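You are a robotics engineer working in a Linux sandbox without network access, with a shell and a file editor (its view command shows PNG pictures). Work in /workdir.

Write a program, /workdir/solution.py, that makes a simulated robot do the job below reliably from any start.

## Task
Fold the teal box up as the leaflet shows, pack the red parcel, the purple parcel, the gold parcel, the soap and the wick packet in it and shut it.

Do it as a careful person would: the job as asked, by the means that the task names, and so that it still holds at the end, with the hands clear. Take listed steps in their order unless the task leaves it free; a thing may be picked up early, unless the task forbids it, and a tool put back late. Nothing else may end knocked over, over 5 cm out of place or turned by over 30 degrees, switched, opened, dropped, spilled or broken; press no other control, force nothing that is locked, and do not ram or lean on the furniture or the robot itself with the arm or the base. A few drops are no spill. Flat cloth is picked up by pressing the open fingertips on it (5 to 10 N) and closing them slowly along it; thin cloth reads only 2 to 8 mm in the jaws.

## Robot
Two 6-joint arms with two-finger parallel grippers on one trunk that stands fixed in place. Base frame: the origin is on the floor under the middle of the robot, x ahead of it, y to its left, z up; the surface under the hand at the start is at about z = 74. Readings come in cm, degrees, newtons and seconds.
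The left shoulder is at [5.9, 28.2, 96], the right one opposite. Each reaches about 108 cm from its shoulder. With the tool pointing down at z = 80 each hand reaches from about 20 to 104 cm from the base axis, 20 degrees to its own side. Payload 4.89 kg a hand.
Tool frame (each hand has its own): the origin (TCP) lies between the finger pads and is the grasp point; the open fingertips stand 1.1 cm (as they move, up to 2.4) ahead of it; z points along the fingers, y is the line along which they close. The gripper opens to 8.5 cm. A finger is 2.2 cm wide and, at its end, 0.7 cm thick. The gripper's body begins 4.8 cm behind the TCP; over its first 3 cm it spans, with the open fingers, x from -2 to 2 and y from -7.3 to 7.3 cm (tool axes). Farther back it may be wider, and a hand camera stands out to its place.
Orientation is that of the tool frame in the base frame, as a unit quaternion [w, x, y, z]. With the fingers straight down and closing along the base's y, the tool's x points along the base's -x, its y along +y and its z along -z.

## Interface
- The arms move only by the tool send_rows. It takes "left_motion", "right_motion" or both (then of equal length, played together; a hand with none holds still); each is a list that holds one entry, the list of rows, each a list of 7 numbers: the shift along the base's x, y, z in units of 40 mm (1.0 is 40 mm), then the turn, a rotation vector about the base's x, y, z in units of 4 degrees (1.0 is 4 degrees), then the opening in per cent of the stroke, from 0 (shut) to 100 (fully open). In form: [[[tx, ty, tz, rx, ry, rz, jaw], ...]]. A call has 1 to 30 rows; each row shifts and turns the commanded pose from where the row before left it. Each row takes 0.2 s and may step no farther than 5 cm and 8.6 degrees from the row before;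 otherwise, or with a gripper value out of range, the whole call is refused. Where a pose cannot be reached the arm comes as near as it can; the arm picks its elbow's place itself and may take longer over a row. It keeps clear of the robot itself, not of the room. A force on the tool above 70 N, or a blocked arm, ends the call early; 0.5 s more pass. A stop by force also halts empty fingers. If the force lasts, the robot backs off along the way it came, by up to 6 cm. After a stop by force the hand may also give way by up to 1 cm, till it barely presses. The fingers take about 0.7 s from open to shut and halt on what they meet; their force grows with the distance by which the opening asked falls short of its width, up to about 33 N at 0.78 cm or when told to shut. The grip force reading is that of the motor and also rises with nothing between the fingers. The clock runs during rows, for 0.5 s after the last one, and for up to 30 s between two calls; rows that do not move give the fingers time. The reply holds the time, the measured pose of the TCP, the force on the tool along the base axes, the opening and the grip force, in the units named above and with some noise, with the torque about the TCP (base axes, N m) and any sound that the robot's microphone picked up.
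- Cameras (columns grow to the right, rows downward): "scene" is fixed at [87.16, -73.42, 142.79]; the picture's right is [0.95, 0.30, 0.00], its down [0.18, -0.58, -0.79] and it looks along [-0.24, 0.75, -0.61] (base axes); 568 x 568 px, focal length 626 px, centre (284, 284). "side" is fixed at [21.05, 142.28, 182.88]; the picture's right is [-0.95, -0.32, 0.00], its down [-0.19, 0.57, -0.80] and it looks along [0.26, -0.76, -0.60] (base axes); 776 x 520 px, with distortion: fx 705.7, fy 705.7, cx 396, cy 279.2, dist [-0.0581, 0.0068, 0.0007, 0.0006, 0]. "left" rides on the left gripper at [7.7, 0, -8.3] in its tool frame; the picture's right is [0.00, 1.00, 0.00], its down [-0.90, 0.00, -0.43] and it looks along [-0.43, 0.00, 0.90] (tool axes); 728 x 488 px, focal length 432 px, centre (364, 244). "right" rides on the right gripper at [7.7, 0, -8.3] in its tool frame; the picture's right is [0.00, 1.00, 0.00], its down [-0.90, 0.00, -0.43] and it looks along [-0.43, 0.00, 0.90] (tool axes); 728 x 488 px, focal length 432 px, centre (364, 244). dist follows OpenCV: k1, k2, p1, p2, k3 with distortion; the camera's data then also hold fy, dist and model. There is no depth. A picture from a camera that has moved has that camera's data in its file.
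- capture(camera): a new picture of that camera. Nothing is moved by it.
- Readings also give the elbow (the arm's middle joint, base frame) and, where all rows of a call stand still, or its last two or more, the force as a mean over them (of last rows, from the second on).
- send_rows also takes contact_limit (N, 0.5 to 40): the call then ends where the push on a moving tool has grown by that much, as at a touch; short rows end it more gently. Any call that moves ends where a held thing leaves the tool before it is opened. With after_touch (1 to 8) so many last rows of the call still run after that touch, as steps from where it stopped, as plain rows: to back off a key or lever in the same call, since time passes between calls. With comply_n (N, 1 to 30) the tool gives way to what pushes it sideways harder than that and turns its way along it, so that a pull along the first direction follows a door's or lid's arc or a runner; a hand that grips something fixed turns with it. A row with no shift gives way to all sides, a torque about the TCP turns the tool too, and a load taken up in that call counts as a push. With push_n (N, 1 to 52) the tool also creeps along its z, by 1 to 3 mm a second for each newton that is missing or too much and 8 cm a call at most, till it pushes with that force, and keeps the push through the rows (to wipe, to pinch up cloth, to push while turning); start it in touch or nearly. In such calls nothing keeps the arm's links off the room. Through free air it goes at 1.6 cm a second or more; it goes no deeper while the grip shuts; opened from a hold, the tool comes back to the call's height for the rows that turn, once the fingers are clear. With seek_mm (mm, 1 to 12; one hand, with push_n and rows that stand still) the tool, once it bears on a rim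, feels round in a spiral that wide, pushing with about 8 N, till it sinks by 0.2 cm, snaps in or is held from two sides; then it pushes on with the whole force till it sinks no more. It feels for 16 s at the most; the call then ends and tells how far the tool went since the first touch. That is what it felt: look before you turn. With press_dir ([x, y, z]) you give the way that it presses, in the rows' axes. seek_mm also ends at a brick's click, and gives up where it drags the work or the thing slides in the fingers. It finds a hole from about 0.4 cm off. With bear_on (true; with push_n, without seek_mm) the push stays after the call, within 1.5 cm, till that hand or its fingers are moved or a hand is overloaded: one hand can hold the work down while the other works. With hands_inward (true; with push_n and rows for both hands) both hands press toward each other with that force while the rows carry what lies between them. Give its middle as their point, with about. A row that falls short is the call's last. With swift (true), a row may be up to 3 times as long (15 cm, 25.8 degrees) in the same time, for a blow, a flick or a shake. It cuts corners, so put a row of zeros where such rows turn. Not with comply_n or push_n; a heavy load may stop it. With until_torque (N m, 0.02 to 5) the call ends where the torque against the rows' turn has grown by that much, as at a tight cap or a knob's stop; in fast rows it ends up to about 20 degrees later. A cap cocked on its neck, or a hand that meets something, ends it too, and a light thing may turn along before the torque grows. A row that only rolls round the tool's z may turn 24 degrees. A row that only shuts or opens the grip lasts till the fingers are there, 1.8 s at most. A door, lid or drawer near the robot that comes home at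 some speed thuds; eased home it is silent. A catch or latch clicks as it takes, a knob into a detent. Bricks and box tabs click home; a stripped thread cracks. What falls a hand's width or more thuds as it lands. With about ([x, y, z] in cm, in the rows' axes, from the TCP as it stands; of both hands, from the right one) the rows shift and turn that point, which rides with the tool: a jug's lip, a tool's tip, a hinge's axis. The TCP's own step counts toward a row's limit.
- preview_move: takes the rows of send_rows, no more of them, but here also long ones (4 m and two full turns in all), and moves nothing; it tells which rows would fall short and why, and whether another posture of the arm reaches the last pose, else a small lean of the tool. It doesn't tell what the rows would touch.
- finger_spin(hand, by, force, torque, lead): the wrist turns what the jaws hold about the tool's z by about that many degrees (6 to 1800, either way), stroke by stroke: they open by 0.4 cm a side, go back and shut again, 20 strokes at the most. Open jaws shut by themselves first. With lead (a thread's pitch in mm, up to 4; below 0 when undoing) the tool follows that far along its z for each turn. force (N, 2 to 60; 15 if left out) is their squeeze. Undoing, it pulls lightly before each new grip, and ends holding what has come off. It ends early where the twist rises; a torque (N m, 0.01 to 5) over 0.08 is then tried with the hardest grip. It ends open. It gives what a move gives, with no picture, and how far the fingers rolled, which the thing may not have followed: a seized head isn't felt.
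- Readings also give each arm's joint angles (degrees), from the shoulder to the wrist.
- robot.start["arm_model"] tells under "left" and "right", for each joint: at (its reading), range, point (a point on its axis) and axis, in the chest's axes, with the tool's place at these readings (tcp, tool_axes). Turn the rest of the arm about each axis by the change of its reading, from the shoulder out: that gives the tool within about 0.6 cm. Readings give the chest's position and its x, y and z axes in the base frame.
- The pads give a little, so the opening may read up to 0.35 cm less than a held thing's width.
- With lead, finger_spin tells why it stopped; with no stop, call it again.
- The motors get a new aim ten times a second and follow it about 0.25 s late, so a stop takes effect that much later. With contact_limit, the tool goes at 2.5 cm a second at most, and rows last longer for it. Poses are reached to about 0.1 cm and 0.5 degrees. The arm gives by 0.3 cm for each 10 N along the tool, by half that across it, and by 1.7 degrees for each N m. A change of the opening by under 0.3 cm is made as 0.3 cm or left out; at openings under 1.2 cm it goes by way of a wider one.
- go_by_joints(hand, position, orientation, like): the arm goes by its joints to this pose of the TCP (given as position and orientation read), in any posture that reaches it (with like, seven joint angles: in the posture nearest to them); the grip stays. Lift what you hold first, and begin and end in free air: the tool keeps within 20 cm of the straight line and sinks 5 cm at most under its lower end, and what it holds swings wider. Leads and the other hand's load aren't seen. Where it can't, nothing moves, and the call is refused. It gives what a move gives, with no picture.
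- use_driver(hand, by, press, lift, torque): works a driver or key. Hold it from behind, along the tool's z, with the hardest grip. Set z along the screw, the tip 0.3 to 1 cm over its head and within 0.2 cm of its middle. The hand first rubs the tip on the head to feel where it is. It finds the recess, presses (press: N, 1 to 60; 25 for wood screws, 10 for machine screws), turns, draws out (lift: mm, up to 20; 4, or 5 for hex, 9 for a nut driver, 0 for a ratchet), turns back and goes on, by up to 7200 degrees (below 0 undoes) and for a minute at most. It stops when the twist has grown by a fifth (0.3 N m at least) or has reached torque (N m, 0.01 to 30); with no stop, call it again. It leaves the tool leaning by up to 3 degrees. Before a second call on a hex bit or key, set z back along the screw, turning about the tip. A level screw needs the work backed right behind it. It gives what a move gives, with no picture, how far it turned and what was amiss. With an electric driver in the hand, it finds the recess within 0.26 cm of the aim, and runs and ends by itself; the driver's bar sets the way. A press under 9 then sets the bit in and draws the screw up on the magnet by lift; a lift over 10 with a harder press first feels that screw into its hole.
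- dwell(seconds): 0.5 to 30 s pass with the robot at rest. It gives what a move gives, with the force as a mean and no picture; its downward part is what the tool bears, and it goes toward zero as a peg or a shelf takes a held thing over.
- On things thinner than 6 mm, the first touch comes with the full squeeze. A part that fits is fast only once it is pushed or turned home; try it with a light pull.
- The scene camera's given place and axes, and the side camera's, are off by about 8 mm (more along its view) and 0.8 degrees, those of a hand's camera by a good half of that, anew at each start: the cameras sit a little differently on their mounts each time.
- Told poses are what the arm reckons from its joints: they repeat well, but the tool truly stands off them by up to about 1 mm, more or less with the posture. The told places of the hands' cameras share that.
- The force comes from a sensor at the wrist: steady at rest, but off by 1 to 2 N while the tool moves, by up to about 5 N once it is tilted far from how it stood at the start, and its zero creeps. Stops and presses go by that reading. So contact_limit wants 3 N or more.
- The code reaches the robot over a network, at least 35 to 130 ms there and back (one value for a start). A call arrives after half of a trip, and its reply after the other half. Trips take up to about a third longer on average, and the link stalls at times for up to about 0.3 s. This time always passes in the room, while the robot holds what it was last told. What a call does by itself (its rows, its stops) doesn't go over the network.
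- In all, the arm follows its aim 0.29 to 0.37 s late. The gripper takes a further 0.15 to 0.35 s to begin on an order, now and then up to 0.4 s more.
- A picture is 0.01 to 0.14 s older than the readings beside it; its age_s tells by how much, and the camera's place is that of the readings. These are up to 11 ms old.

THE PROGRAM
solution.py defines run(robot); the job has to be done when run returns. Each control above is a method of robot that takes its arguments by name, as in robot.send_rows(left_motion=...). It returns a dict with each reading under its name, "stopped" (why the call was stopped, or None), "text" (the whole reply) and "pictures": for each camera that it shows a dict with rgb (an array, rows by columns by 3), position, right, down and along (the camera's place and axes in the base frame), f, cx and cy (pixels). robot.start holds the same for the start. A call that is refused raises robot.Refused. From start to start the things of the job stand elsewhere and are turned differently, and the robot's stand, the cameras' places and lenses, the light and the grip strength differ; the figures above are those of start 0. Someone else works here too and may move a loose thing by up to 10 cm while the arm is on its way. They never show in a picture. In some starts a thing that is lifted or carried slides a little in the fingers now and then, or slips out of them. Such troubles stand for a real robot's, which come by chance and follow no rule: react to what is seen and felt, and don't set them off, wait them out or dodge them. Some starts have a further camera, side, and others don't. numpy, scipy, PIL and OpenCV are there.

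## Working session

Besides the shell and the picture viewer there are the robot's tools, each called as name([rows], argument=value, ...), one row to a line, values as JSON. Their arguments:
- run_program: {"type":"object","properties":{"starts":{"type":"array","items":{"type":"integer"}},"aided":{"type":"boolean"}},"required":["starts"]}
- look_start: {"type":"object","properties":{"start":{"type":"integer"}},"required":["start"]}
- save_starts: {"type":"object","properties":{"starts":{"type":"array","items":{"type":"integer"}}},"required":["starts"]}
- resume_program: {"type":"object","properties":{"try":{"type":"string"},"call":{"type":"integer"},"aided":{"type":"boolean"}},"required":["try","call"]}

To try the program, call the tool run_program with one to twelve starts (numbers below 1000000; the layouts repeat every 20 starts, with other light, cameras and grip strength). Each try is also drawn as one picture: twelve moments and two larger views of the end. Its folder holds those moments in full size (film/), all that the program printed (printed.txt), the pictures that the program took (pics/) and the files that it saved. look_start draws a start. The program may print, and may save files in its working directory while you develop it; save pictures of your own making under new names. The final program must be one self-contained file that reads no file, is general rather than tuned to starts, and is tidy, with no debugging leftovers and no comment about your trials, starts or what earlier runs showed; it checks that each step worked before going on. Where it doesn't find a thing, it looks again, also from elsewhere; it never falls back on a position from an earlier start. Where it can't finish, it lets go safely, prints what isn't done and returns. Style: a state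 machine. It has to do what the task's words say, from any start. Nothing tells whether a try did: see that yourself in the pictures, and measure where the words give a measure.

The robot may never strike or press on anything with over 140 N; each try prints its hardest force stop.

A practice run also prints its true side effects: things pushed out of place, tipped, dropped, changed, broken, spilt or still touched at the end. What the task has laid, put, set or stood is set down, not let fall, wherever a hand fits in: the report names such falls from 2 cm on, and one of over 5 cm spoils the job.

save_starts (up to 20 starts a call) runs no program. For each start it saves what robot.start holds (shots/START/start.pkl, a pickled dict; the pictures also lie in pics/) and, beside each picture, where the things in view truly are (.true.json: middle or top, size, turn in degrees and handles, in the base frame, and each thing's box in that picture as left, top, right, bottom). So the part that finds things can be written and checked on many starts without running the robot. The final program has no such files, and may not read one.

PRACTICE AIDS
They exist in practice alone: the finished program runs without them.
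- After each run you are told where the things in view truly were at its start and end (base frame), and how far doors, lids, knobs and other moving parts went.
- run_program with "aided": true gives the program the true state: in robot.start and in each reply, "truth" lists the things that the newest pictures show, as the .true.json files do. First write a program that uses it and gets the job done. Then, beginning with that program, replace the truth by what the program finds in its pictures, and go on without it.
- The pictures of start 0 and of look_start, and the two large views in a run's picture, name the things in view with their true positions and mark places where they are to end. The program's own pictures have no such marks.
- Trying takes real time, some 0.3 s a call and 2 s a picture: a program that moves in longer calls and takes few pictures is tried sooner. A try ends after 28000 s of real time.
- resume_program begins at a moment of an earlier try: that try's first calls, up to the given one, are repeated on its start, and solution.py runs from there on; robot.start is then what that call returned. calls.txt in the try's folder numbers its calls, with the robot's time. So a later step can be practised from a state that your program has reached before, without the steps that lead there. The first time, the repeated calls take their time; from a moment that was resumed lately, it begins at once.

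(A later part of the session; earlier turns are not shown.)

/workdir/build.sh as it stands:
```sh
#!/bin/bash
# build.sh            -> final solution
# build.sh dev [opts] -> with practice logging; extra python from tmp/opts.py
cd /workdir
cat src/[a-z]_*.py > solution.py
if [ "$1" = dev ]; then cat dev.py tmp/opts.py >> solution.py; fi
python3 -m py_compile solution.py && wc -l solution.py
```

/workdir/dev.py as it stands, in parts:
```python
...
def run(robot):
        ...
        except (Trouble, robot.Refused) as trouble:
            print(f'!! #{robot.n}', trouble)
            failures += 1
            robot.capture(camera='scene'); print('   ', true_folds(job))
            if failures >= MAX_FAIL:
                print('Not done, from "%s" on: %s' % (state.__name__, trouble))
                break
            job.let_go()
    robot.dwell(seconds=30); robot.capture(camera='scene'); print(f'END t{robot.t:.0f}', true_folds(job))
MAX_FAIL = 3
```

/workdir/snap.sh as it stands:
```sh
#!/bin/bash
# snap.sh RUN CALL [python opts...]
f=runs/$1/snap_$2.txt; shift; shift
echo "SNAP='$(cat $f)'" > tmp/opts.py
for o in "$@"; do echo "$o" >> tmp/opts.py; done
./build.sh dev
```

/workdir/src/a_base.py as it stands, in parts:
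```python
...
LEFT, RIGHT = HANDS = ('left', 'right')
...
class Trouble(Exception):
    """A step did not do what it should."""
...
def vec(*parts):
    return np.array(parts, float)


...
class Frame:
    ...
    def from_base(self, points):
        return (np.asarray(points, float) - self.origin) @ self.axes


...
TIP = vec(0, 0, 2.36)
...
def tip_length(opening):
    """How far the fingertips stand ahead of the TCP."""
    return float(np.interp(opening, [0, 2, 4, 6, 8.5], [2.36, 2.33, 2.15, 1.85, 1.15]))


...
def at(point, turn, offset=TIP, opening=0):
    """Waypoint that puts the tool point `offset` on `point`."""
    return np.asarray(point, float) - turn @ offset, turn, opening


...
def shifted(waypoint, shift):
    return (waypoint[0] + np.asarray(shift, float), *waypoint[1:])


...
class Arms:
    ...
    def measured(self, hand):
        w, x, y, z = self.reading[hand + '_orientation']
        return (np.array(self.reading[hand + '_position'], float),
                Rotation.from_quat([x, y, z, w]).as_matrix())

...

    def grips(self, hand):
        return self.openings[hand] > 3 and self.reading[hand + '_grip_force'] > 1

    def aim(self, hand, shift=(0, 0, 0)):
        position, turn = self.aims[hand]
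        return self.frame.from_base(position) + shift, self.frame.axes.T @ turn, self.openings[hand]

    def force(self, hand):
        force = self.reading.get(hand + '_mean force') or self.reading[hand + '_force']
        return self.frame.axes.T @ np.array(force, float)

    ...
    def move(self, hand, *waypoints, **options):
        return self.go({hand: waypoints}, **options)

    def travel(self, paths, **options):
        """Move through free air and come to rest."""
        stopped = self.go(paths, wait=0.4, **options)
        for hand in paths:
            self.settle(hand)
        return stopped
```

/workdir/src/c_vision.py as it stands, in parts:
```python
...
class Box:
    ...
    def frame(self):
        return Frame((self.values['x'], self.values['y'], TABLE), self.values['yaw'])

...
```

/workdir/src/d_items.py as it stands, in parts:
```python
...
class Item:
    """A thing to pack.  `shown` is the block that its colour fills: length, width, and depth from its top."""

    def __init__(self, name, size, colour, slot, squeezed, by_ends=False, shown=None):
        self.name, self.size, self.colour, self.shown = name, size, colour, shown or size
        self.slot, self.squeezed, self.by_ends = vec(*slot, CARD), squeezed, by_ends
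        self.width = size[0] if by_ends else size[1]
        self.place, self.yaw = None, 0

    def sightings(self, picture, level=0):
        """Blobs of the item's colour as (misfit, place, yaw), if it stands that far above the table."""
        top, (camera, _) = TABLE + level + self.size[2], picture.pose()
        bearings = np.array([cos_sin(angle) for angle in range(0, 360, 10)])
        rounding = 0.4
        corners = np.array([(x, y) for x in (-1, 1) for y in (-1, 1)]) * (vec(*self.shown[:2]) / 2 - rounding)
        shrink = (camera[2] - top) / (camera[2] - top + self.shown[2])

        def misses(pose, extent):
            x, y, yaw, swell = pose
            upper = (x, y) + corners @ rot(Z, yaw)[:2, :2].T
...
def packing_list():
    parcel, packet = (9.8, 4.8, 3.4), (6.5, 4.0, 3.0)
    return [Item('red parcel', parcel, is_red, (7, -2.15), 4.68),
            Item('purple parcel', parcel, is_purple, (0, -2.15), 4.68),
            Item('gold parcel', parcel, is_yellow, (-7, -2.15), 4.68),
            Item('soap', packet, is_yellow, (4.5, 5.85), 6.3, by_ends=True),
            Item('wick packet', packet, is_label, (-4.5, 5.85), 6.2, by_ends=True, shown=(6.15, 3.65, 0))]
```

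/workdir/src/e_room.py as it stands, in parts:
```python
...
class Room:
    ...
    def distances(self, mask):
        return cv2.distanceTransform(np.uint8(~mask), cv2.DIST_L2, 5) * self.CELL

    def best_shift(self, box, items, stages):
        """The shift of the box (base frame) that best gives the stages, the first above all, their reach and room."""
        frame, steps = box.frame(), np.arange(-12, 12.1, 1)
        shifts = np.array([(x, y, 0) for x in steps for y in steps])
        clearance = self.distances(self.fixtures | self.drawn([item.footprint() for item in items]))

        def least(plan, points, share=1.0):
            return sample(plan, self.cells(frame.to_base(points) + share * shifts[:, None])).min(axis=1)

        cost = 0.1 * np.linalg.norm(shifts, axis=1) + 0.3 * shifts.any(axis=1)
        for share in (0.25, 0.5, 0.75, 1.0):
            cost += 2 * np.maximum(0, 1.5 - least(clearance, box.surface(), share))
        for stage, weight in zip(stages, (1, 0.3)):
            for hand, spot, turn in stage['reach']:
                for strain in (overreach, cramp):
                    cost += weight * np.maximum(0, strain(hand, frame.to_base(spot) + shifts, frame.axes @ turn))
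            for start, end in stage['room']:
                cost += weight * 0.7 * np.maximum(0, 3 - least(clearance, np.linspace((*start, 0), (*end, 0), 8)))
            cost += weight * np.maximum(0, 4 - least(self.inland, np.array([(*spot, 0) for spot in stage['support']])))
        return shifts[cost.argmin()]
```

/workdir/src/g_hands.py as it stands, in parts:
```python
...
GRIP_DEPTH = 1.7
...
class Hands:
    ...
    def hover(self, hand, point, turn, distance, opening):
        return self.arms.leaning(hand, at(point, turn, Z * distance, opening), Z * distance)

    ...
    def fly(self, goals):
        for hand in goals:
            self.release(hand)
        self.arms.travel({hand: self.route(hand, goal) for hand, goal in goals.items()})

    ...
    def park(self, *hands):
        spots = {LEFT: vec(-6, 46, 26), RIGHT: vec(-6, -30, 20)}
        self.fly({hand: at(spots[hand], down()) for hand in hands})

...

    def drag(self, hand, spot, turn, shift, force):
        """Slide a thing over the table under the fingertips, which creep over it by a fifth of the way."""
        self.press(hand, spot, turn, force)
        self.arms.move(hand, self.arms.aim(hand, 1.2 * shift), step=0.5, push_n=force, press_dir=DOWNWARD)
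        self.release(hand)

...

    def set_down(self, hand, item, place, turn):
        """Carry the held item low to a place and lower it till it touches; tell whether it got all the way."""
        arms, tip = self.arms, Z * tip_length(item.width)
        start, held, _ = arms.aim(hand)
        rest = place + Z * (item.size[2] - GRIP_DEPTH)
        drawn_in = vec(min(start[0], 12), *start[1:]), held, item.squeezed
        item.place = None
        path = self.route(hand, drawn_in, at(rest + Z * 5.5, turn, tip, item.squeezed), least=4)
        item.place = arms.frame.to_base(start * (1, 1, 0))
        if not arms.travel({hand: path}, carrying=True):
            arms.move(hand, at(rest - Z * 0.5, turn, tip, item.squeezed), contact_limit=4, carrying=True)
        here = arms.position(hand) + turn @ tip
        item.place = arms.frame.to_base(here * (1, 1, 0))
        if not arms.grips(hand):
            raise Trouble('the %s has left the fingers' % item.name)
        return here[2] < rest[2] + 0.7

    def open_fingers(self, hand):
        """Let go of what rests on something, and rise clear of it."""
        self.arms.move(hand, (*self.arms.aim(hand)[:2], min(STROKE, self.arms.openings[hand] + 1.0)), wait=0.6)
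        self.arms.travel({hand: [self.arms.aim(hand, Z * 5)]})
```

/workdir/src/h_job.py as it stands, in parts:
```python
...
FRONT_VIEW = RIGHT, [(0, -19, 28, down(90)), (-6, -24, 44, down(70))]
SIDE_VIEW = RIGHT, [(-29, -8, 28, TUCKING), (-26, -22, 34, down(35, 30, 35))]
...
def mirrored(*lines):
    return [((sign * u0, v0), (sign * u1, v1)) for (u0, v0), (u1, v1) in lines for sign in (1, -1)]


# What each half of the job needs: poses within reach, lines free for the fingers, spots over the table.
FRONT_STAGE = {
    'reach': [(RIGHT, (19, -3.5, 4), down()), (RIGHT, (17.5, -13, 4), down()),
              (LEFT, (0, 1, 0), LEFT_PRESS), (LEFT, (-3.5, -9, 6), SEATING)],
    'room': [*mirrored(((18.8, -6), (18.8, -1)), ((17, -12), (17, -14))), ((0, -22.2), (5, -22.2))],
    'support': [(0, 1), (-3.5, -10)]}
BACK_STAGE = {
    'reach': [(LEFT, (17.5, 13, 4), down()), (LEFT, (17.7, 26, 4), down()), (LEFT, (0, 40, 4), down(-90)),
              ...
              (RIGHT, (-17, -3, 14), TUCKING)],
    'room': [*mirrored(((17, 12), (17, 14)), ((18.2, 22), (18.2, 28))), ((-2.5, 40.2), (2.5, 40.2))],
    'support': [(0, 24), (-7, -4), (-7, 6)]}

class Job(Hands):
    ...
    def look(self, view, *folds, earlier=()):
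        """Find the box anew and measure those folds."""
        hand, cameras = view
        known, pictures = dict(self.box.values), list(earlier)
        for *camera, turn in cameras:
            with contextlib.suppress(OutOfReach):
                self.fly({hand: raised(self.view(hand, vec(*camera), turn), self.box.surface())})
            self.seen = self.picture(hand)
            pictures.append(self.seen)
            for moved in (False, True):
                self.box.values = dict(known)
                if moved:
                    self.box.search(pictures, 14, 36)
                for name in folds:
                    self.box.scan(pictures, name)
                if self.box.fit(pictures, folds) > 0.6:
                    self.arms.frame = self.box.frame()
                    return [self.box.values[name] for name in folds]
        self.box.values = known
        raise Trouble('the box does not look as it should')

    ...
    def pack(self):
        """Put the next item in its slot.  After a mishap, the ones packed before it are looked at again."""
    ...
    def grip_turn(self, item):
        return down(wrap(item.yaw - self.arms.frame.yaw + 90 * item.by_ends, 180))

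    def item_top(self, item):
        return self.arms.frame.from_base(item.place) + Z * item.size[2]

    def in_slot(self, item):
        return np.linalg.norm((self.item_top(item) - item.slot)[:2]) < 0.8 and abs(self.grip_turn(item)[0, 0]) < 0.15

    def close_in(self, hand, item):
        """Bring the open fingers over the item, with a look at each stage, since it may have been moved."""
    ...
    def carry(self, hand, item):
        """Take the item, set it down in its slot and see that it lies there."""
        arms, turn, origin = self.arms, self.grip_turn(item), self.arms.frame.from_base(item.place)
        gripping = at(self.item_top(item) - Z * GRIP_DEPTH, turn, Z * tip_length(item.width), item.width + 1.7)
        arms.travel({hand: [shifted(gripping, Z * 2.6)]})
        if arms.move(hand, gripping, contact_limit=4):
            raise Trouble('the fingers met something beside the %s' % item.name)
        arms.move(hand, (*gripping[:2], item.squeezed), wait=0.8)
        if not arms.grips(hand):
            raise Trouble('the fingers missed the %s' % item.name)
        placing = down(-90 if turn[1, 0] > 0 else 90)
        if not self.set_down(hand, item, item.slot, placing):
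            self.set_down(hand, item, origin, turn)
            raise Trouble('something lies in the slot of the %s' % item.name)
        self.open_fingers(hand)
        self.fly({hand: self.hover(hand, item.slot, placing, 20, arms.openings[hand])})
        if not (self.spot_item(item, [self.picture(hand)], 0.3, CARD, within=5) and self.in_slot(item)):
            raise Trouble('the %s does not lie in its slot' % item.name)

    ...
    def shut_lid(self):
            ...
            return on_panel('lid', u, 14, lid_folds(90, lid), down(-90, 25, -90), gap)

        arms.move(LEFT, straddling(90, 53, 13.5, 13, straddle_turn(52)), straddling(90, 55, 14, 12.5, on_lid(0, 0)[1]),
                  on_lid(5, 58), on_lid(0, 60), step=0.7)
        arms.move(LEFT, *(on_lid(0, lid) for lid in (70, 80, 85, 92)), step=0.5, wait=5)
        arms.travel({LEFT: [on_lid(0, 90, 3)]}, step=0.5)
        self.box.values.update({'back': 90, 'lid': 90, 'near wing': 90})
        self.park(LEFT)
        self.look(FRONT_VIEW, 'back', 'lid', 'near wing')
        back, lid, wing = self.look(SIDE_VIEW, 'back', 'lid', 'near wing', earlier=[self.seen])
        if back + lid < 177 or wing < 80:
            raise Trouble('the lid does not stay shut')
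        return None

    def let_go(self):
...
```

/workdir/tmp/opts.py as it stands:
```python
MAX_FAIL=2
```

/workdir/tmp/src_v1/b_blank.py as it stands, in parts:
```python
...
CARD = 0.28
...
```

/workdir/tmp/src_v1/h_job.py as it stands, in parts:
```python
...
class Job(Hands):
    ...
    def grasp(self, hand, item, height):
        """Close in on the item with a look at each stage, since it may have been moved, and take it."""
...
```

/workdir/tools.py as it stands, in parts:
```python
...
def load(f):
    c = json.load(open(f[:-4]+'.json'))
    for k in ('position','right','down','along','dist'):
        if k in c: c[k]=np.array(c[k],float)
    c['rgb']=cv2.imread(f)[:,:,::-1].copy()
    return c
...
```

View /workdir/tmp/s.png

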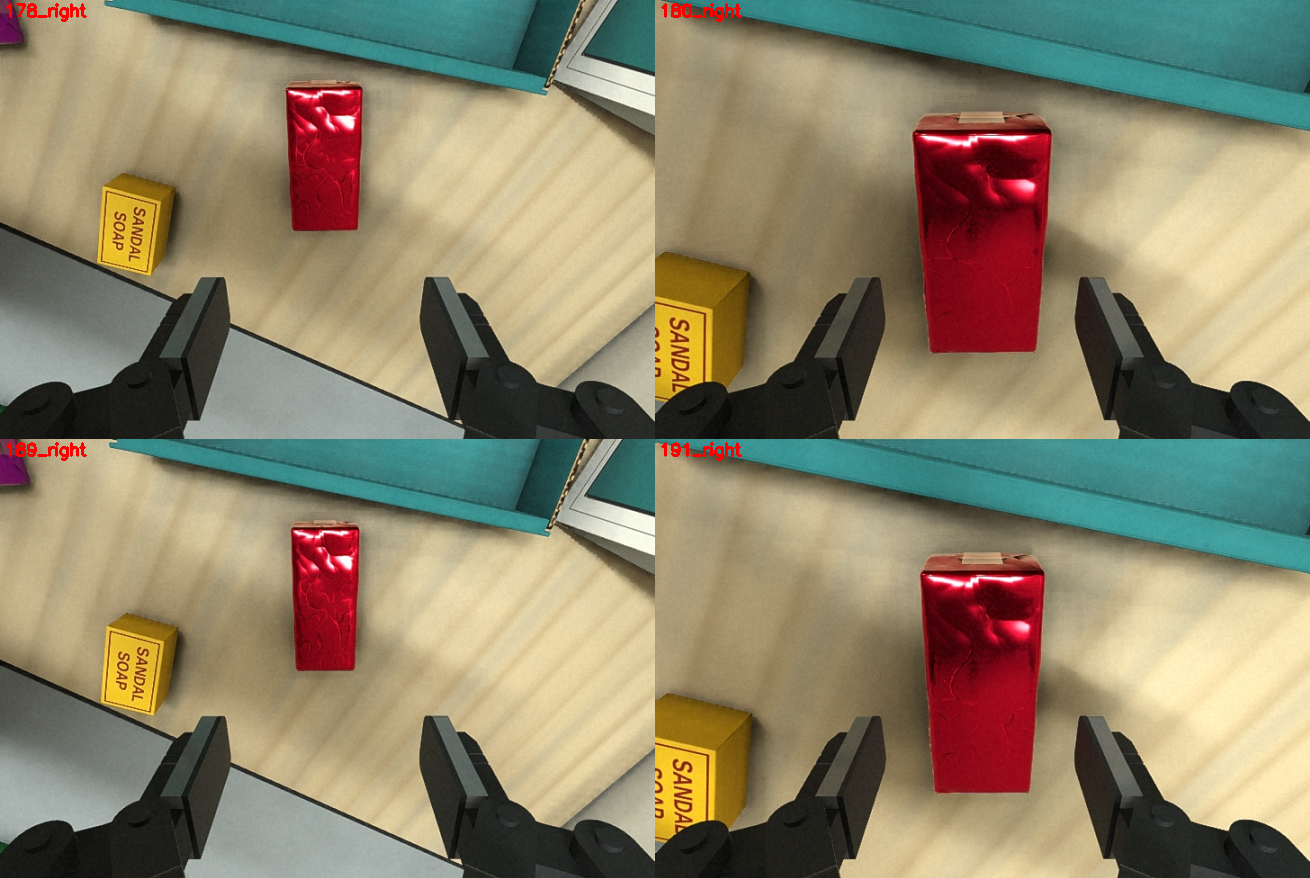

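```bash
cd /workdir && ls shots | head -50 | tr '\n' ' '; python3 - <<'E'
import json,glob
for s in sorted(glob.glob('shots/*'),key=lambda x:int(x.split('/')[1])):
    seen={}
    for f in glob.glob(s+'/pics/*.true.json'):
        d=json.load(open(f))
        d=d if isinstance(d,list) else d.get('things',d)
        for t in d:
            if any(k in t['name'] for k in ('parcel','soap','wick')) and 'size' in t: seen[t['name']]=t['size']
    print(s,{k[:4]:v for k,v in sorted(seen.items())})
E
grep -h "grip" runs/04[0-4]*/printed.txt | grep -o "grip [A-Za-z]* [0-9.]*" | tr '\n' ';'
```

```text
0 1 10 11 12 13 14 15 16 17 18 19 2 3 4 5 6 7 8 9 shots/0 {'gold': [10.1, 5.0, 3.4], 'purp': [10.1, 5.0, 3.4], 'red ': [10.1, 5.0, 3.4], 'soap': [6.5, 4.0, 3.0], 'wick': [6.5, 4.0, 3.0]}
shots/1 {'gold': [10.1, 5.0, 3.4], 'purp': [10.1, 5.0, 3.4], 'red ': [10.1, 5.0, 3.4], 'soap': [6.5, 4.0, 3.0], 'wick': [6.5, 4.0, 3.0]}
shots/2 {'gold': [10.1, 5.0, 3.4], 'purp': [10.1, 5.0, 3.4], 'red ': [10.1, 5.0, 3.4], 'soap': [6.5, 4.0, 3.0], 'wick': [6.5, 4.0, 3.0]}
shots/3 {'gold': [10.1, 5.0, 3.4], 'purp': [10.1, 5.0, 3.4], 'red ': [10.1, 5.0, 3.4], 'soap': [6.5, 4.0, 3.0], 'wick': [6.5, 4.0, 3.0]}
shots/4 {'gold': [10.1, 5.0, 3.4], 'purp': [10.1, 5.0, 3.4], 'red ': [10.1, 5.0, 3.4], 'soap': [6.5, 4.0, 3.0], 'wick': [6.5, 4.0, 3.0]}
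shots/5 {'gold': [10.1, 5.0, 3.4], 'purp': [10.1, 5.0, 3.4], 'red ': [10.1, 5.0, 3.4], 'soap': [6.5, 4.0, 3.0], 'wick': [6.5, 4.0, 3.0]}
shots/6 {'gold': [10.1, 5.0, 3.4], 'purp': [10.1, 5.0, 3.4], 'red ': [10.1, 5.0, 3.4], 'soap': [6.5, 4.0, 3.0], 'wick': [6.5, 4.0, 3.0]}
shots/7 {'gold': [10.1, 5.0, 3.4], 'purp': [10.1, 5.0, 3.4], 'red ': [10.1, 5.0, 3.4], 'soap': [6.5, 4.0, 3.0], 'wick': [6.5, 4.0, 3.0]}
shots/8 {'gold': [10.1, 5.0, 3.4], 'purp': [10.1, 5.0, 3.4], 'red ': [10.1, 5.0, 3.4], 'soap': [6.5, 4.0, 3.0], 'wick': [6.5, 4.0, 3.0]}
shots/9 {'gold': [10.1, 5.0, 3.4], 'purp': [10.1, 5.0, 3.4], 'red ': [10.1, 5.0, 3.4], 'soap': [6.5, 4.0, 3.0], 'wick': [6.5, 4.0, 3.0]}
shots/10 {'gold': [10.1, 5.0, 3.4], 'purp': [10.1, 5.0, 3.4], 'red ': [10.1, 5.0, 3.4], 'soap': [6.5, 4.0, 3.0], 'wick': [6.5, 4.0, 3.0]}
shots/11 {'gold': [10.1, 5.0, 3.4], 'purp': [10.1, 5.0, 3.4], 'red ': [10.1, 5.0, 3.4], 'soap': [6.5, 4.0, 3.0], 'wick': [6.5, 4.0, 3.0]}
shots/12 {'gold': [10.1, 5.0, 3.4], 'purp': [10.1, 5.0, 3.4], 'red ': [10.1, 5.0, 3.4], 'soap': [6.5, 4.0, 3.0], 'wick': [6.5, 4.0, 3.0]}
shots/13 {'gold': [10.1, 5.0, 3.4], 'purp': [10.1, 5.0, 3.4], 'red ': [10.1, 5.0, 3.4], 'soap': [6.5, 4.0, 3.0], 'wick': [6.5, 4.0, 3.0]}
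shots/14 {'gold': [10.1, 5.0, 3.4], 'purp': [10.1, 5.0, 3.4], 'red ': [10.1, 5.0, 3.4], 'soap': [6.5, 4.0, 3.0], 'wick': [6.5, 4.0, 3.0]}
shots/15 {'gold': [10.1, 5.0, 3.4], 'purp': [10.1, 5.0, 3.4], 'red ': [10.1, 5.0, 3.4], 'soap': [6.5, 4.0, 3.0], 'wick': [6.5, 4.0, 3.0]}
shots/16 {'gold': [10.1, 5.0, 3.4], 'purp': [10.1, 5.0, 3.4], 'red ': [10.1, 5.0, 3.4], 'soap': [6.5, 4.0, 3.0], 'wick': [6.5, 4.0, 3.0]}
shots/17 {'gold': [10.1, 5.0, 3.4], 'purp': [10.1, 5.0, 3.4], 'red ': [10.1, 5.0, 3.4], 'soap': [6.5, 4.0, 3.0], 'wick': [6.5, 4.0, 3.0]}
shots/18 {'gold': [10.1, 5.0, 3.4], 'purp': [10.1, 5.0, 3.4], 'red ': [10.1, 5.0, 3.4], 'soap': [6.5, 4.0, 3.0], 'wick': [6.5, 4.0, 3.0]}
shots/19 {'gold': [10.1, 5.0, 3.4], 'purp': [10.1, 5.0, 3.4], 'red ': [10.1, 5.0, 3.4], 'soap': [6.5, 4.0, 3.0], 'wick': [6.5, 4.0, 3.0]}
grip True 4.88;grip True 4.84;grip True 4.88;grip True 6.47;grip True 6.44;grip True 5.0;grip True 4.4;grip True 3.4;grip True 15.1;grip True 5.7;grip True 7.5;grip True 7.5;grip True 7.8;grip True 20.0;grip True 9.5;
```

```bash
cd /workdir && cat > tmp/exp.py <<'E'
MAX_FAIL=1
def FIRST(job):
    job.now='x'
    arms=job.arms
    def rd(tag):
        r=arms.reading; print(f'  #{job.robot.n}', tag, 'w',r['right_grip_width'],'gf',r['right_grip_force'],'F',np.round(arms.force(RIGHT),1), r['stopped'])
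    job.park(LEFT)
    for item,mode in ((job.items[0],'step'),(job.items[1],'direct')):
        job.close_in(RIGHT,item)
        turn=job.grip_turn(item)
        gripping = at(job.item_top(item) - Z * GRIP_DEPTH, turn, Z * tip_length(item.width), item.width + 1.7)
        arms.travel({RIGHT: [shifted(gripping, Z * 2.6)]})
        arms.move(RIGHT, gripping, contact_limit=4); rd('down')
        for ask in (5.0,4.92,4.86,4.8,4.76,4.72,4.68,4.64):
            arms.move(RIGHT,(*gripping[:2],5.35 if mode=='step' else 6.5),wait=0.6)
            if ask==5.0: rd('pre')
            arms.move(RIGHT,(*gripping[:2],ask),wait=0.8); rd(f'{mode} {ask}')
            if arms.reading['right_grip_force']>9: break
        job.open_fingers(RIGHT)
    return None
E
./snap.sh 044_start47 136 "$(cat tmp/exp.py)"; sed -i 's/robot.dwell(seconds=30); robot.capture/robot.dwell(seconds=DWELL); robot.capture/' dev.py; sed -i 's/^MAX_FAIL = 3$/MAX_FAIL, DWELL = 3, 30/' dev.py; ./snap.sh 044_start47 136 "$(cat tmp/exp.py)" "DWELL=1"; tail -3 dev.py
```

```text
1415 solution.py
1416 solution.py
            job.let_go()
    robot.dwell(seconds=DWELL); robot.capture(camera='scene'); print(f'END t{robot.t:.0f}', true_folds(job))
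MAX_FAIL, DWELL = 3, 30
```

resume_program(try="044_start47", call=136, aided=true)

```text
start 47: the program ran to its end; ended at 483 s after 54 calls; force stops 0; side effects: none; picture: runs/045_start47/film.png
truly, at the start (base frame, cm): teal box middle [58.5, -14.7, 74.1], turned 19.0 degrees; red parcel middle [71.7, -40.2, 75.7], turned -59.0 degrees; teal box inside top [58.5, -14.5, 74.3], turned 19.0 degrees; purple parcel middle [45.8, -44.7, 75.7], turned 35.0 degrees; gold parcel middle [42.8, 33.1, 75.7], turned 163.0 degrees; soap middle [62.1, -52.1, 75.5], turned -76.0 degrees; wick packet middle [71.6, 16.5, 75.5], turned 32.0 degrees; teal box lid middle [50.4, 8.7, 74.1], turned to 0.0 degrees (shut 90.0, open 0.0); teal box right lid wing middle [63.2, 13.5, 74.1], turned to 0.0 degrees (shut 90.0, open 0.0); teal box lid flap middle [46.6, 19.7, 74.1], turned to 0.0 degrees (shut 90.0, open 0.0); teal box back wall middle [54.4, -2.7, 74.1], turned to -0.0 degrees (shut 90.0, open 0.0); teal box right back ear middle [68.2, 2.0, 74.1], turned to 0.0 degrees (shut 90.0, open 0.0); teal box left lid wing middle [37.4, 4.5, 74.1], turned to 0.0 degrees (shut 90.0, open 0.0); teal box left back ear middle [40.6, -7.6, 74.1], turned to 0.0 degrees (shut 90.0, open 0.0); teal box inner wall middle [64.5, -31.8, 74.1], turned to 0.0 degrees (shut 90.0, open 0.0); teal box left front ear middle [48.9, -31.5, 74.1], turned to 0.0 degrees (shut 90.0, open 0.0)
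truly, at the end (base frame, cm): teal box middle [65.1, -24.2, 74.1], turned 20.0 degrees; red parcel middle [71.7, -40.3, 75.7], turned -59.0 degrees; teal box inside top [65.1, -24.1, 74.3], turned 20.0 degrees; purple parcel middle [45.8, -44.8, 75.7], turned 34.0 degrees; gold parcel middle [42.8, 33.1, 75.7], turned 163.0 degrees; soap middle [62.1, -52.1, 75.5], turned -76.0 degrees; wick packet middle [71.6, 16.5, 75.5], turned 32.0 degrees; teal box left front ear middle [59.9, -36.7, 76.6], turned to 89.6 degrees (shut 90.0, open 0.0); teal box left side middle [53.7, -28.4, 76.6], turned to 89.9 degrees (shut 90.0, open 0.0); teal box wall top middle [68.6, -33.5, 79.1], turned to 83.8 degrees (shut 90.0, open 0.0); teal box front wall middle [68.7, -33.8, 76.6], turned to 89.4 degrees (shut 90.0, open 0.0); teal box inner wall middle [68.4, -33.1, 76.7], turned to 95.3 degrees (shut 90.0, open 0.0); teal box left back ear middle [53.0, -18.6, 76.6], turned to 96.2 degrees (shut 90.0, open 0.0); teal box lid flap middle [52.5, 9.9, 74.2], turned to 1.4 degrees (shut 90.0, open 0.0); teal box right front ear middle [77.2, -30.2, 76.6], turned to 89.6 degrees (shut 90.0, open 0.0); teal box lid middle [56.5, -1.0, 74.2], turned to -0.8 degrees (shut 90.0, open 0.0)
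truly, parts that move: teal box lid turns from 90 (shut) to 0 (open) degrees: 0 at the start, -2.7 to 10.3 on the way, -0.8 at the end; teal box right lid wing turns from 90 (shut) to 0 (open) degrees: 0 at the start, 0 to 0 on the way, 0 at the end; teal box lid flap turns from 90 (shut) to 0 (open) degrees: 0 at the start, 0 to 2 on the way, 1.4 at the end; teal box back wall turns from 90 (shut) to 0 (open) degrees: -0 at the start, -0.7 to 90.6 on the way, 0.6 at the end; teal box right back ear turns from 90 (shut) to 0 (open) degrees: 0 at the start, -27.9 to 163.2 on the way, 96.3 at the end; teal box left lid wing turns from 90 (shut) to 0 (open) degrees: 0 at the start, 0 to 0.1 on the way, 0.1 at the end; teal box left back ear turns from 90 (shut) to 0 (open) degrees: 0 at the start, -43.2 to 163.1 on the way, 96.2 at the end; teal box inner wall turns from 90 (shut) to 0 (open) degrees: 0 at the start, 0 to 105.8 on the way, 95.3 at the end
  #145 down w 6.52 gf 0.0 F [-0.3 -0.6  0.6] None
  #146 pre w 5.32 gf 0.1 F [-0.6 -0.5  0.4] None
  #147 step 5.0 w 5.0 gf 0.2 F [-0.6 -0.6  0.3] None
  #149 step 4.92 w 4.96 gf 0.6 F [-0.4 -0.5  0.4] None
  #151 step 4.86 w 4.91 gf 2.4 F [-0.6 -0.6  0.6] None
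  #153 step 4.8 w 4.91 gf 3.0 F [-0.6 -0.6  0.6] None
  #155 step 4.76 w 4.84 gf 7.2 F [-0.6 -0.6  0.6] None
  #157 step 4.72 w 4.89 gf 5.2 F [-0.7 -0.8  0.4] None
  #160 step 4.68 w 4.72 gf 2.0 F [-0.5 -0.7  0.2] None
  #162 step 4.64 w 4.72 gf 3.1 F [-0.5 -0.5  0.6] None
  #170 down w 6.48 gf 0.0 F [-0.8 -0.4  0.4] None
  #171 pre w 6.48 gf 0.1 F [-0.7 -0.7  0.3] None
  #172 direct 5.0 w 5.0 gf 0.2 F [-0.7 -0.7  0.3] None
  #174 direct 4.92 w 4.96 gf 1.2 F [-0.7 -0.7  0.3] None
  #176 direct 4.86 w 4.91 gf 2.5 F [-0.7 -0.6  0.5] None
  #178 direct 4.8 w 4.89 gf 2.9 F [-0.7 -0.7  0.4] None
  #180 direct 4.76 w 4.84 gf 7.4 F [-0.7 -0.7  0.6] None
  #182 direct 4.72 w 4.89 gf 5.7 F [-0.7 -0.6  0.8] None
  #184 direct 4.68 w 4.84 gf 8.9 F [-0.9 -0.5  0.5] None
  #186 direct 4.64 w 4.84 gf 9.0 F [-0.9 -0.5  0.4] None
END t483 flap=1 lid=-1 top=84 inner=95 nbear=96
```

```bash
cd /workdir
python3 - <<'E'
import re
def sub(f,a,b,n=1):
    s=open(f).read(); assert s.count(a)>=1,(f,a); open(f,'w').write(s.replace(a,b) if n==0 else s.replace(a,b,n))
f='src/d_items.py'
sub(f,'''    """A thing to pack.  `shown` is the block that its colour fills: length, width, and depth from its top."""

    def __init__(self, name, size, colour, slot, squeezed, by_ends=False, shown=None):
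        self.name, self.size, self.colour, self.shown = name, size, colour, shown or size
        self.slot, self.squeezed, self.by_ends = vec(*slot, CARD), squeezed, by_ends
        self.width = size[0] if by_ends else size[1]
        self.place, self.yaw = None, 0
''','''    """A thing to pack.

    `width` is the opening at which the fingers hold it lightly.  `shown` is the block that its colour
    fills: length, width, and depth from its top.
    """

    def __init__(self, name, size, colour, slot, width, by_ends=False, shown=None):
        self.name, self.size, self.colour, self.shown = name, size, colour, shown or size
        self.slot, self.width, self.by_ends = vec(*slot, CARD), width, by_ends
        self.place, self.yaw, self.laid = None, 0, False
''')
sub(f,'4.68)','4.82)',0)
sub(f,'(4.5, 5.85), 6.3,','(4.5, 5.85), 6.32,')
sub(f,'(-4.5, 5.85), 6.2,','(-4.5, 5.85), 6.32,')
f='src/g_hands.py'
sub(f,'''    def set_down(self, hand, item, place, turn):''','''    def grasp(self, hand, item):
        """Narrow the fingers by small steps till they hold the item; a firm grip would crush a parcel."""
        position, turn, _ = self.arms.aim(hand)
        for opening in item.width - 0.06 * np.arange(8):
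            self.arms.move(hand, (position, turn, opening + 0.5), wait=0.4)
            self.arms.move(hand, (position, turn, opening), wait=0.8)
            if self.arms.grips(hand, 2):
                return
        raise Trouble('the fingers missed the %s' % item.name)

    def set_down(self, hand, item, place, turn):''')
sub(f,"start, held, _ = arms.aim(hand)","start, held, opening = arms.aim(hand)")
sub(f,"item.squeezed","opening",0)
f='src/a_base.py'
sub(f,'''    def grips(self, hand):
        return self.openings[hand] > 3 and self.reading[hand + '_grip_force'] > 1''','''    def grips(self, hand, force=0.8):
        return self.openings[hand] > 3 and self.reading[hand + '_grip_force'] > force''')
f='src/h_job.py'
sub(f,'''        arms.move(hand, (*gripping[:2], item.squeezed), wait=0.8)
        if not arms.grips(hand):
            raise Trouble('the fingers missed the %s' % item.name)
''','''        item.laid = False
        self.grasp(hand, item)
''')
sub(f,'''        self.open_fingers(hand)
        self.fly({hand: self.hover(hand, item.slot''','''        item.laid = True
        self.open_fingers(hand)
        self.fly({hand: self.hover(hand, item.slot''')
sub(f,'''        return np.linalg.norm((self.item_top(item) - item.slot)[:2]) < 0.8 and abs(self.grip_turn(item)[0, 0]) < 0.15
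''','''        off = np.linalg.norm((self.item_top(item) - item.slot)[:2])
        return item.laid and off < 0.8 and abs(self.grip_turn(item)[0, 0]) < 0.15
''')
sub(f,"item.width + 1.7","item.width + 1.8",0)
# planner
sub(f,'''# What each half of the job needs: poses within reach, lines free for the fingers, spots over the table.
''','''# What each half of the job needs: poses within reach, lines free for the fingers (some only
# once the items are packed), and spots over the table.
''')
sub(f,'''((0, -22.2), (5, -22.2))],
''','''((0, -22.2), (5, -22.2))],
    'late room': [],
''')
sub(f,'''    'room': [*mirrored(((17, 12), (17, 14)), ((18.2, 22), (18.2, 28))), ((-2.5, 40.2), (2.5, 40.2))],
''','''    'room': [*mirrored(((17, 12), (17, 14)), ((13.5, -10), (13.5, 10)), ((0, -12.5), (12, -12.5))),
             ((-2.5, 40.2), (2.5, 40.2))],
    'late room': mirrored(((18.2, 22), (18.2, 28))),
''')
sub('src/e_room.py','''            for start, end in stage['room']:
                cost += weight * 0.7 * np.maximum(0, 3 - least(clearance, np.linspace((*start, 0), (*end, 0), 8)))
''','''            for lines, plan in ((stage['room'], clearance), (stage['late room'], self.distances(self.fixtures))):
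                for start, end in lines:
                    cost += weight * 0.7 * np.maximum(0, 3 - least(plan, np.linspace((*start, 0), (*end, 0), 12)))
''')
# box moved under a holding hand
sub(f,'''                    self.arms.frame = self.box.frame()
                    return [self.box.values[name] for name in folds]
''','''                    self.arms.frame = self.box.frame()
                    self.check_holds()
                    return [self.box.values[name] for name in folds]
''')
sub('src/g_hands.py','''    def drag(self''','''    def check_holds(self):
        for hand, spot in self.holding.items():
            if spot is not None and np.linalg.norm(self.arms.tip(hand) - spot) > 3:
                raise Trouble('the box has moved under the %s hand' % hand)

    def drag(self''')
sub('src/a_base.py','''    def grips(self''','''    def tip(self, hand):
        position, turn = self.measured(hand)
        return self.frame.from_base(position + turn @ TIP)

    def grips(self''')
# final look
sub(f,'''        self.look(FRONT_VIEW, 'back', 'lid', 'near wing')
        back, lid, wing = self.look(SIDE_VIEW, 'back', 'lid', 'near wing', earlier=[self.seen])
        if back + lid < 177 or wing < 80:
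            raise Trouble('the lid does not stay shut')
        return None
''','''        self.look(FRONT_VIEW, 'lid', 'near wing')
        lid, wing = self.look(SIDE_VIEW, 'lid', 'near wing', earlier=[self.seen])
        if self.box.values['back'] + lid < 177 or wing < 80:
            raise Trouble('the lid does not stay shut')
        self.park(RIGHT)
        return None
''')
E
cat fake.py; echo "MAX_FAIL=3" > tmp/opts.py; ./build.sh dev; bash fakeall.sh
```

```text
"""offline: perfect perception, IK along all rows"""
import sys,pickle; sys.path.insert(0,'/workdir')
from vlib import *
from kin import ARM
L=layouts()
class Fake:
    class Refused(Exception): pass
    def __init__(s,n):
        s.start=pickle.load(open(f'/workdir/shots/{n}/start.pkl','rb')); s.t=0; s.tag=''; s.bad={}; s.calls=0
        s.p={};s.R={};s.q={}
        for h in HANDS:
            s.p[h]=np.array(s.start[h+'_position']); w,x,y,z=s.start[h+'_orientation']; s.R[h]=Rotation.from_quat([x,y,z,w]).as_matrix(); s.q[h]=ARM[h].ik(s.p[h],s.R[h])[0]
    def send_rows(s,**k):
        s.calls+=1; out={'stopped':None,'text':'heard: click, click'}
        n=max(len(k[h+'_motion'][0]) for h in HANDS if h+'_motion' in k); s.t+=0.2*n+0.6
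        for i in range(n):
            for h in HANDS:
                if h+'_motion' not in k: continue
                r=np.array(k[h+'_motion'][0][i]); assert np.linalg.norm(r[:3])<=1.25 and np.linalg.norm(r[3:6])<=2.15
                s.p[h]=s.p[h]+4*r[:3]; s.R[h]=Rotation.from_rotvec(4*r[3:6],degrees=True).as_matrix()@s.R[h]
                if np.abs(r[:6]).max()>1e-6:
                    s.q[h],e=ARM[h].ik(s.p[h],s.R[h],s.q[h],it=25)
                    s.elbow=max(getattr(s,'elbow',0),np.degrees(s.q[h][2]))
                    if e>0.1: s.bad[s.tag,h]=max(s.bad.get((s.tag,h),(0,))[0],round(float(e),1)),s.calls
        for h in HANDS:
            x,y,z,w=Rotation.from_matrix(s.R[h]).as_quat()
            out.update({h+'_position':list(s.p[h]),h+'_orientation':[w,x,y,z],h+'_force':[0,0,k.get('push_n',0)],h+'_grip_force':5*(k[h+'_motion'][0][-1][6]>50 if h+'_motion' in k else 0),h+'_grip_width':0})
        return out
def go(n):
    T=L[n]; b=T['teal box']; r=Fake(n); job=Job(r); log=[]
    job.picture=lambda h:None
    def search(self,p,span,sw): self.values.update(x=b['centre'][0],y=b['centre'][1],yaw=b['yaw'])
    Box.search=search; Box.fit=lambda *a:1; Box.scan=lambda *a:None
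    def spot(item,*a,**k):
        if item.place is None: item.place=vec(*T[item.name]['centre'][:2],74); item.yaw=T[item.name]['yaw']
        return True
    job.spot_item=spot
    def init(self,p,box,items):
        rows,cols=np.indices(self.SHAPE); x=10+cols*.5; y=-110+rows*.5
        self.inland=np.maximum(0,x-(b['centre'][0]-22))
        self.fixtures=(x>max(c[:,0].max() for c in box.corners())+(2 if n in (2,5,11,12,15) else 4))&(abs(y-b['centre'][1]-12)<24)
    Room.__init__=init
    Box.ear_angle=lambda s,p,n:s.values[n]*1.1
    sd=job.set_down; job.set_down=lambda h,i,p,t:(sd(h,i,p,t),setattr(i,'yaw',job.arms.frame.yaw+90*(not i.by_ends)))[0]
    dr=job.drag; job.drag=lambda *a:(log.append(f"{r.tag}:{(job.arms.frame.axes@a[3])[:2].round(0)}"),dr(*a))
    state=job.survey; ts=[]
    while state: r.tag=state.__name__; state=state(); ts.append(round(r.t))
    print(n,round(r.t),r.calls,round(r.elbow),*log,'BAD' if r.bad else '',r.bad or '')
    return ts
if __name__=='__main__':
    for n in map(int,sys.argv[1:]) if sys.argv[1:] else range(20): ts=go(n)
    print(ts)
1425 solution.py
0 669 239 157 fold_sides:[-4. -1.]  
1 665 233 145  
2 675 239 149 fold_sides:[-11.  -1.]  
3 668 239 154 fold_sides:[-1.  2.]  
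4 670 239 145 fold_sides:[-3.  2.]  
5 675 239 153 fold_sides:[-10.   4.]  
6 679 239 152 fold_sides:[-0.  9.]  
7 686 245 153 fold_sides:[1. 2.] fold_back_ears:[ 3. -9.]  
8 662 233 141  
9 664 233 146  
[10, 93, 140, 186, 197, 261, 296, 317, 343, 368, 391, 416, 441, 536, 588, 664]
10 673 239 138 fold_sides:[-6. -3.]  
11 671 239 129 fold_sides:[-4. -1.]  
12 670 239 140 fold_sides:[-2. -1.]  
13 661 233 143  
14 664 233 148  
15 672 239 155 fold_back_ears:[-2. -3.]  
16 672 239 160 fold_sides:[-0.  3.]  
17 664 233 147  
18 674 239 157 fold_back_ears:[3. 2.]  
19 658 233 149  
[11, 94, 141, 188, 198, 263, 298, 319, 344, 365, 389, 412, 435, 530, 582, 658]
```

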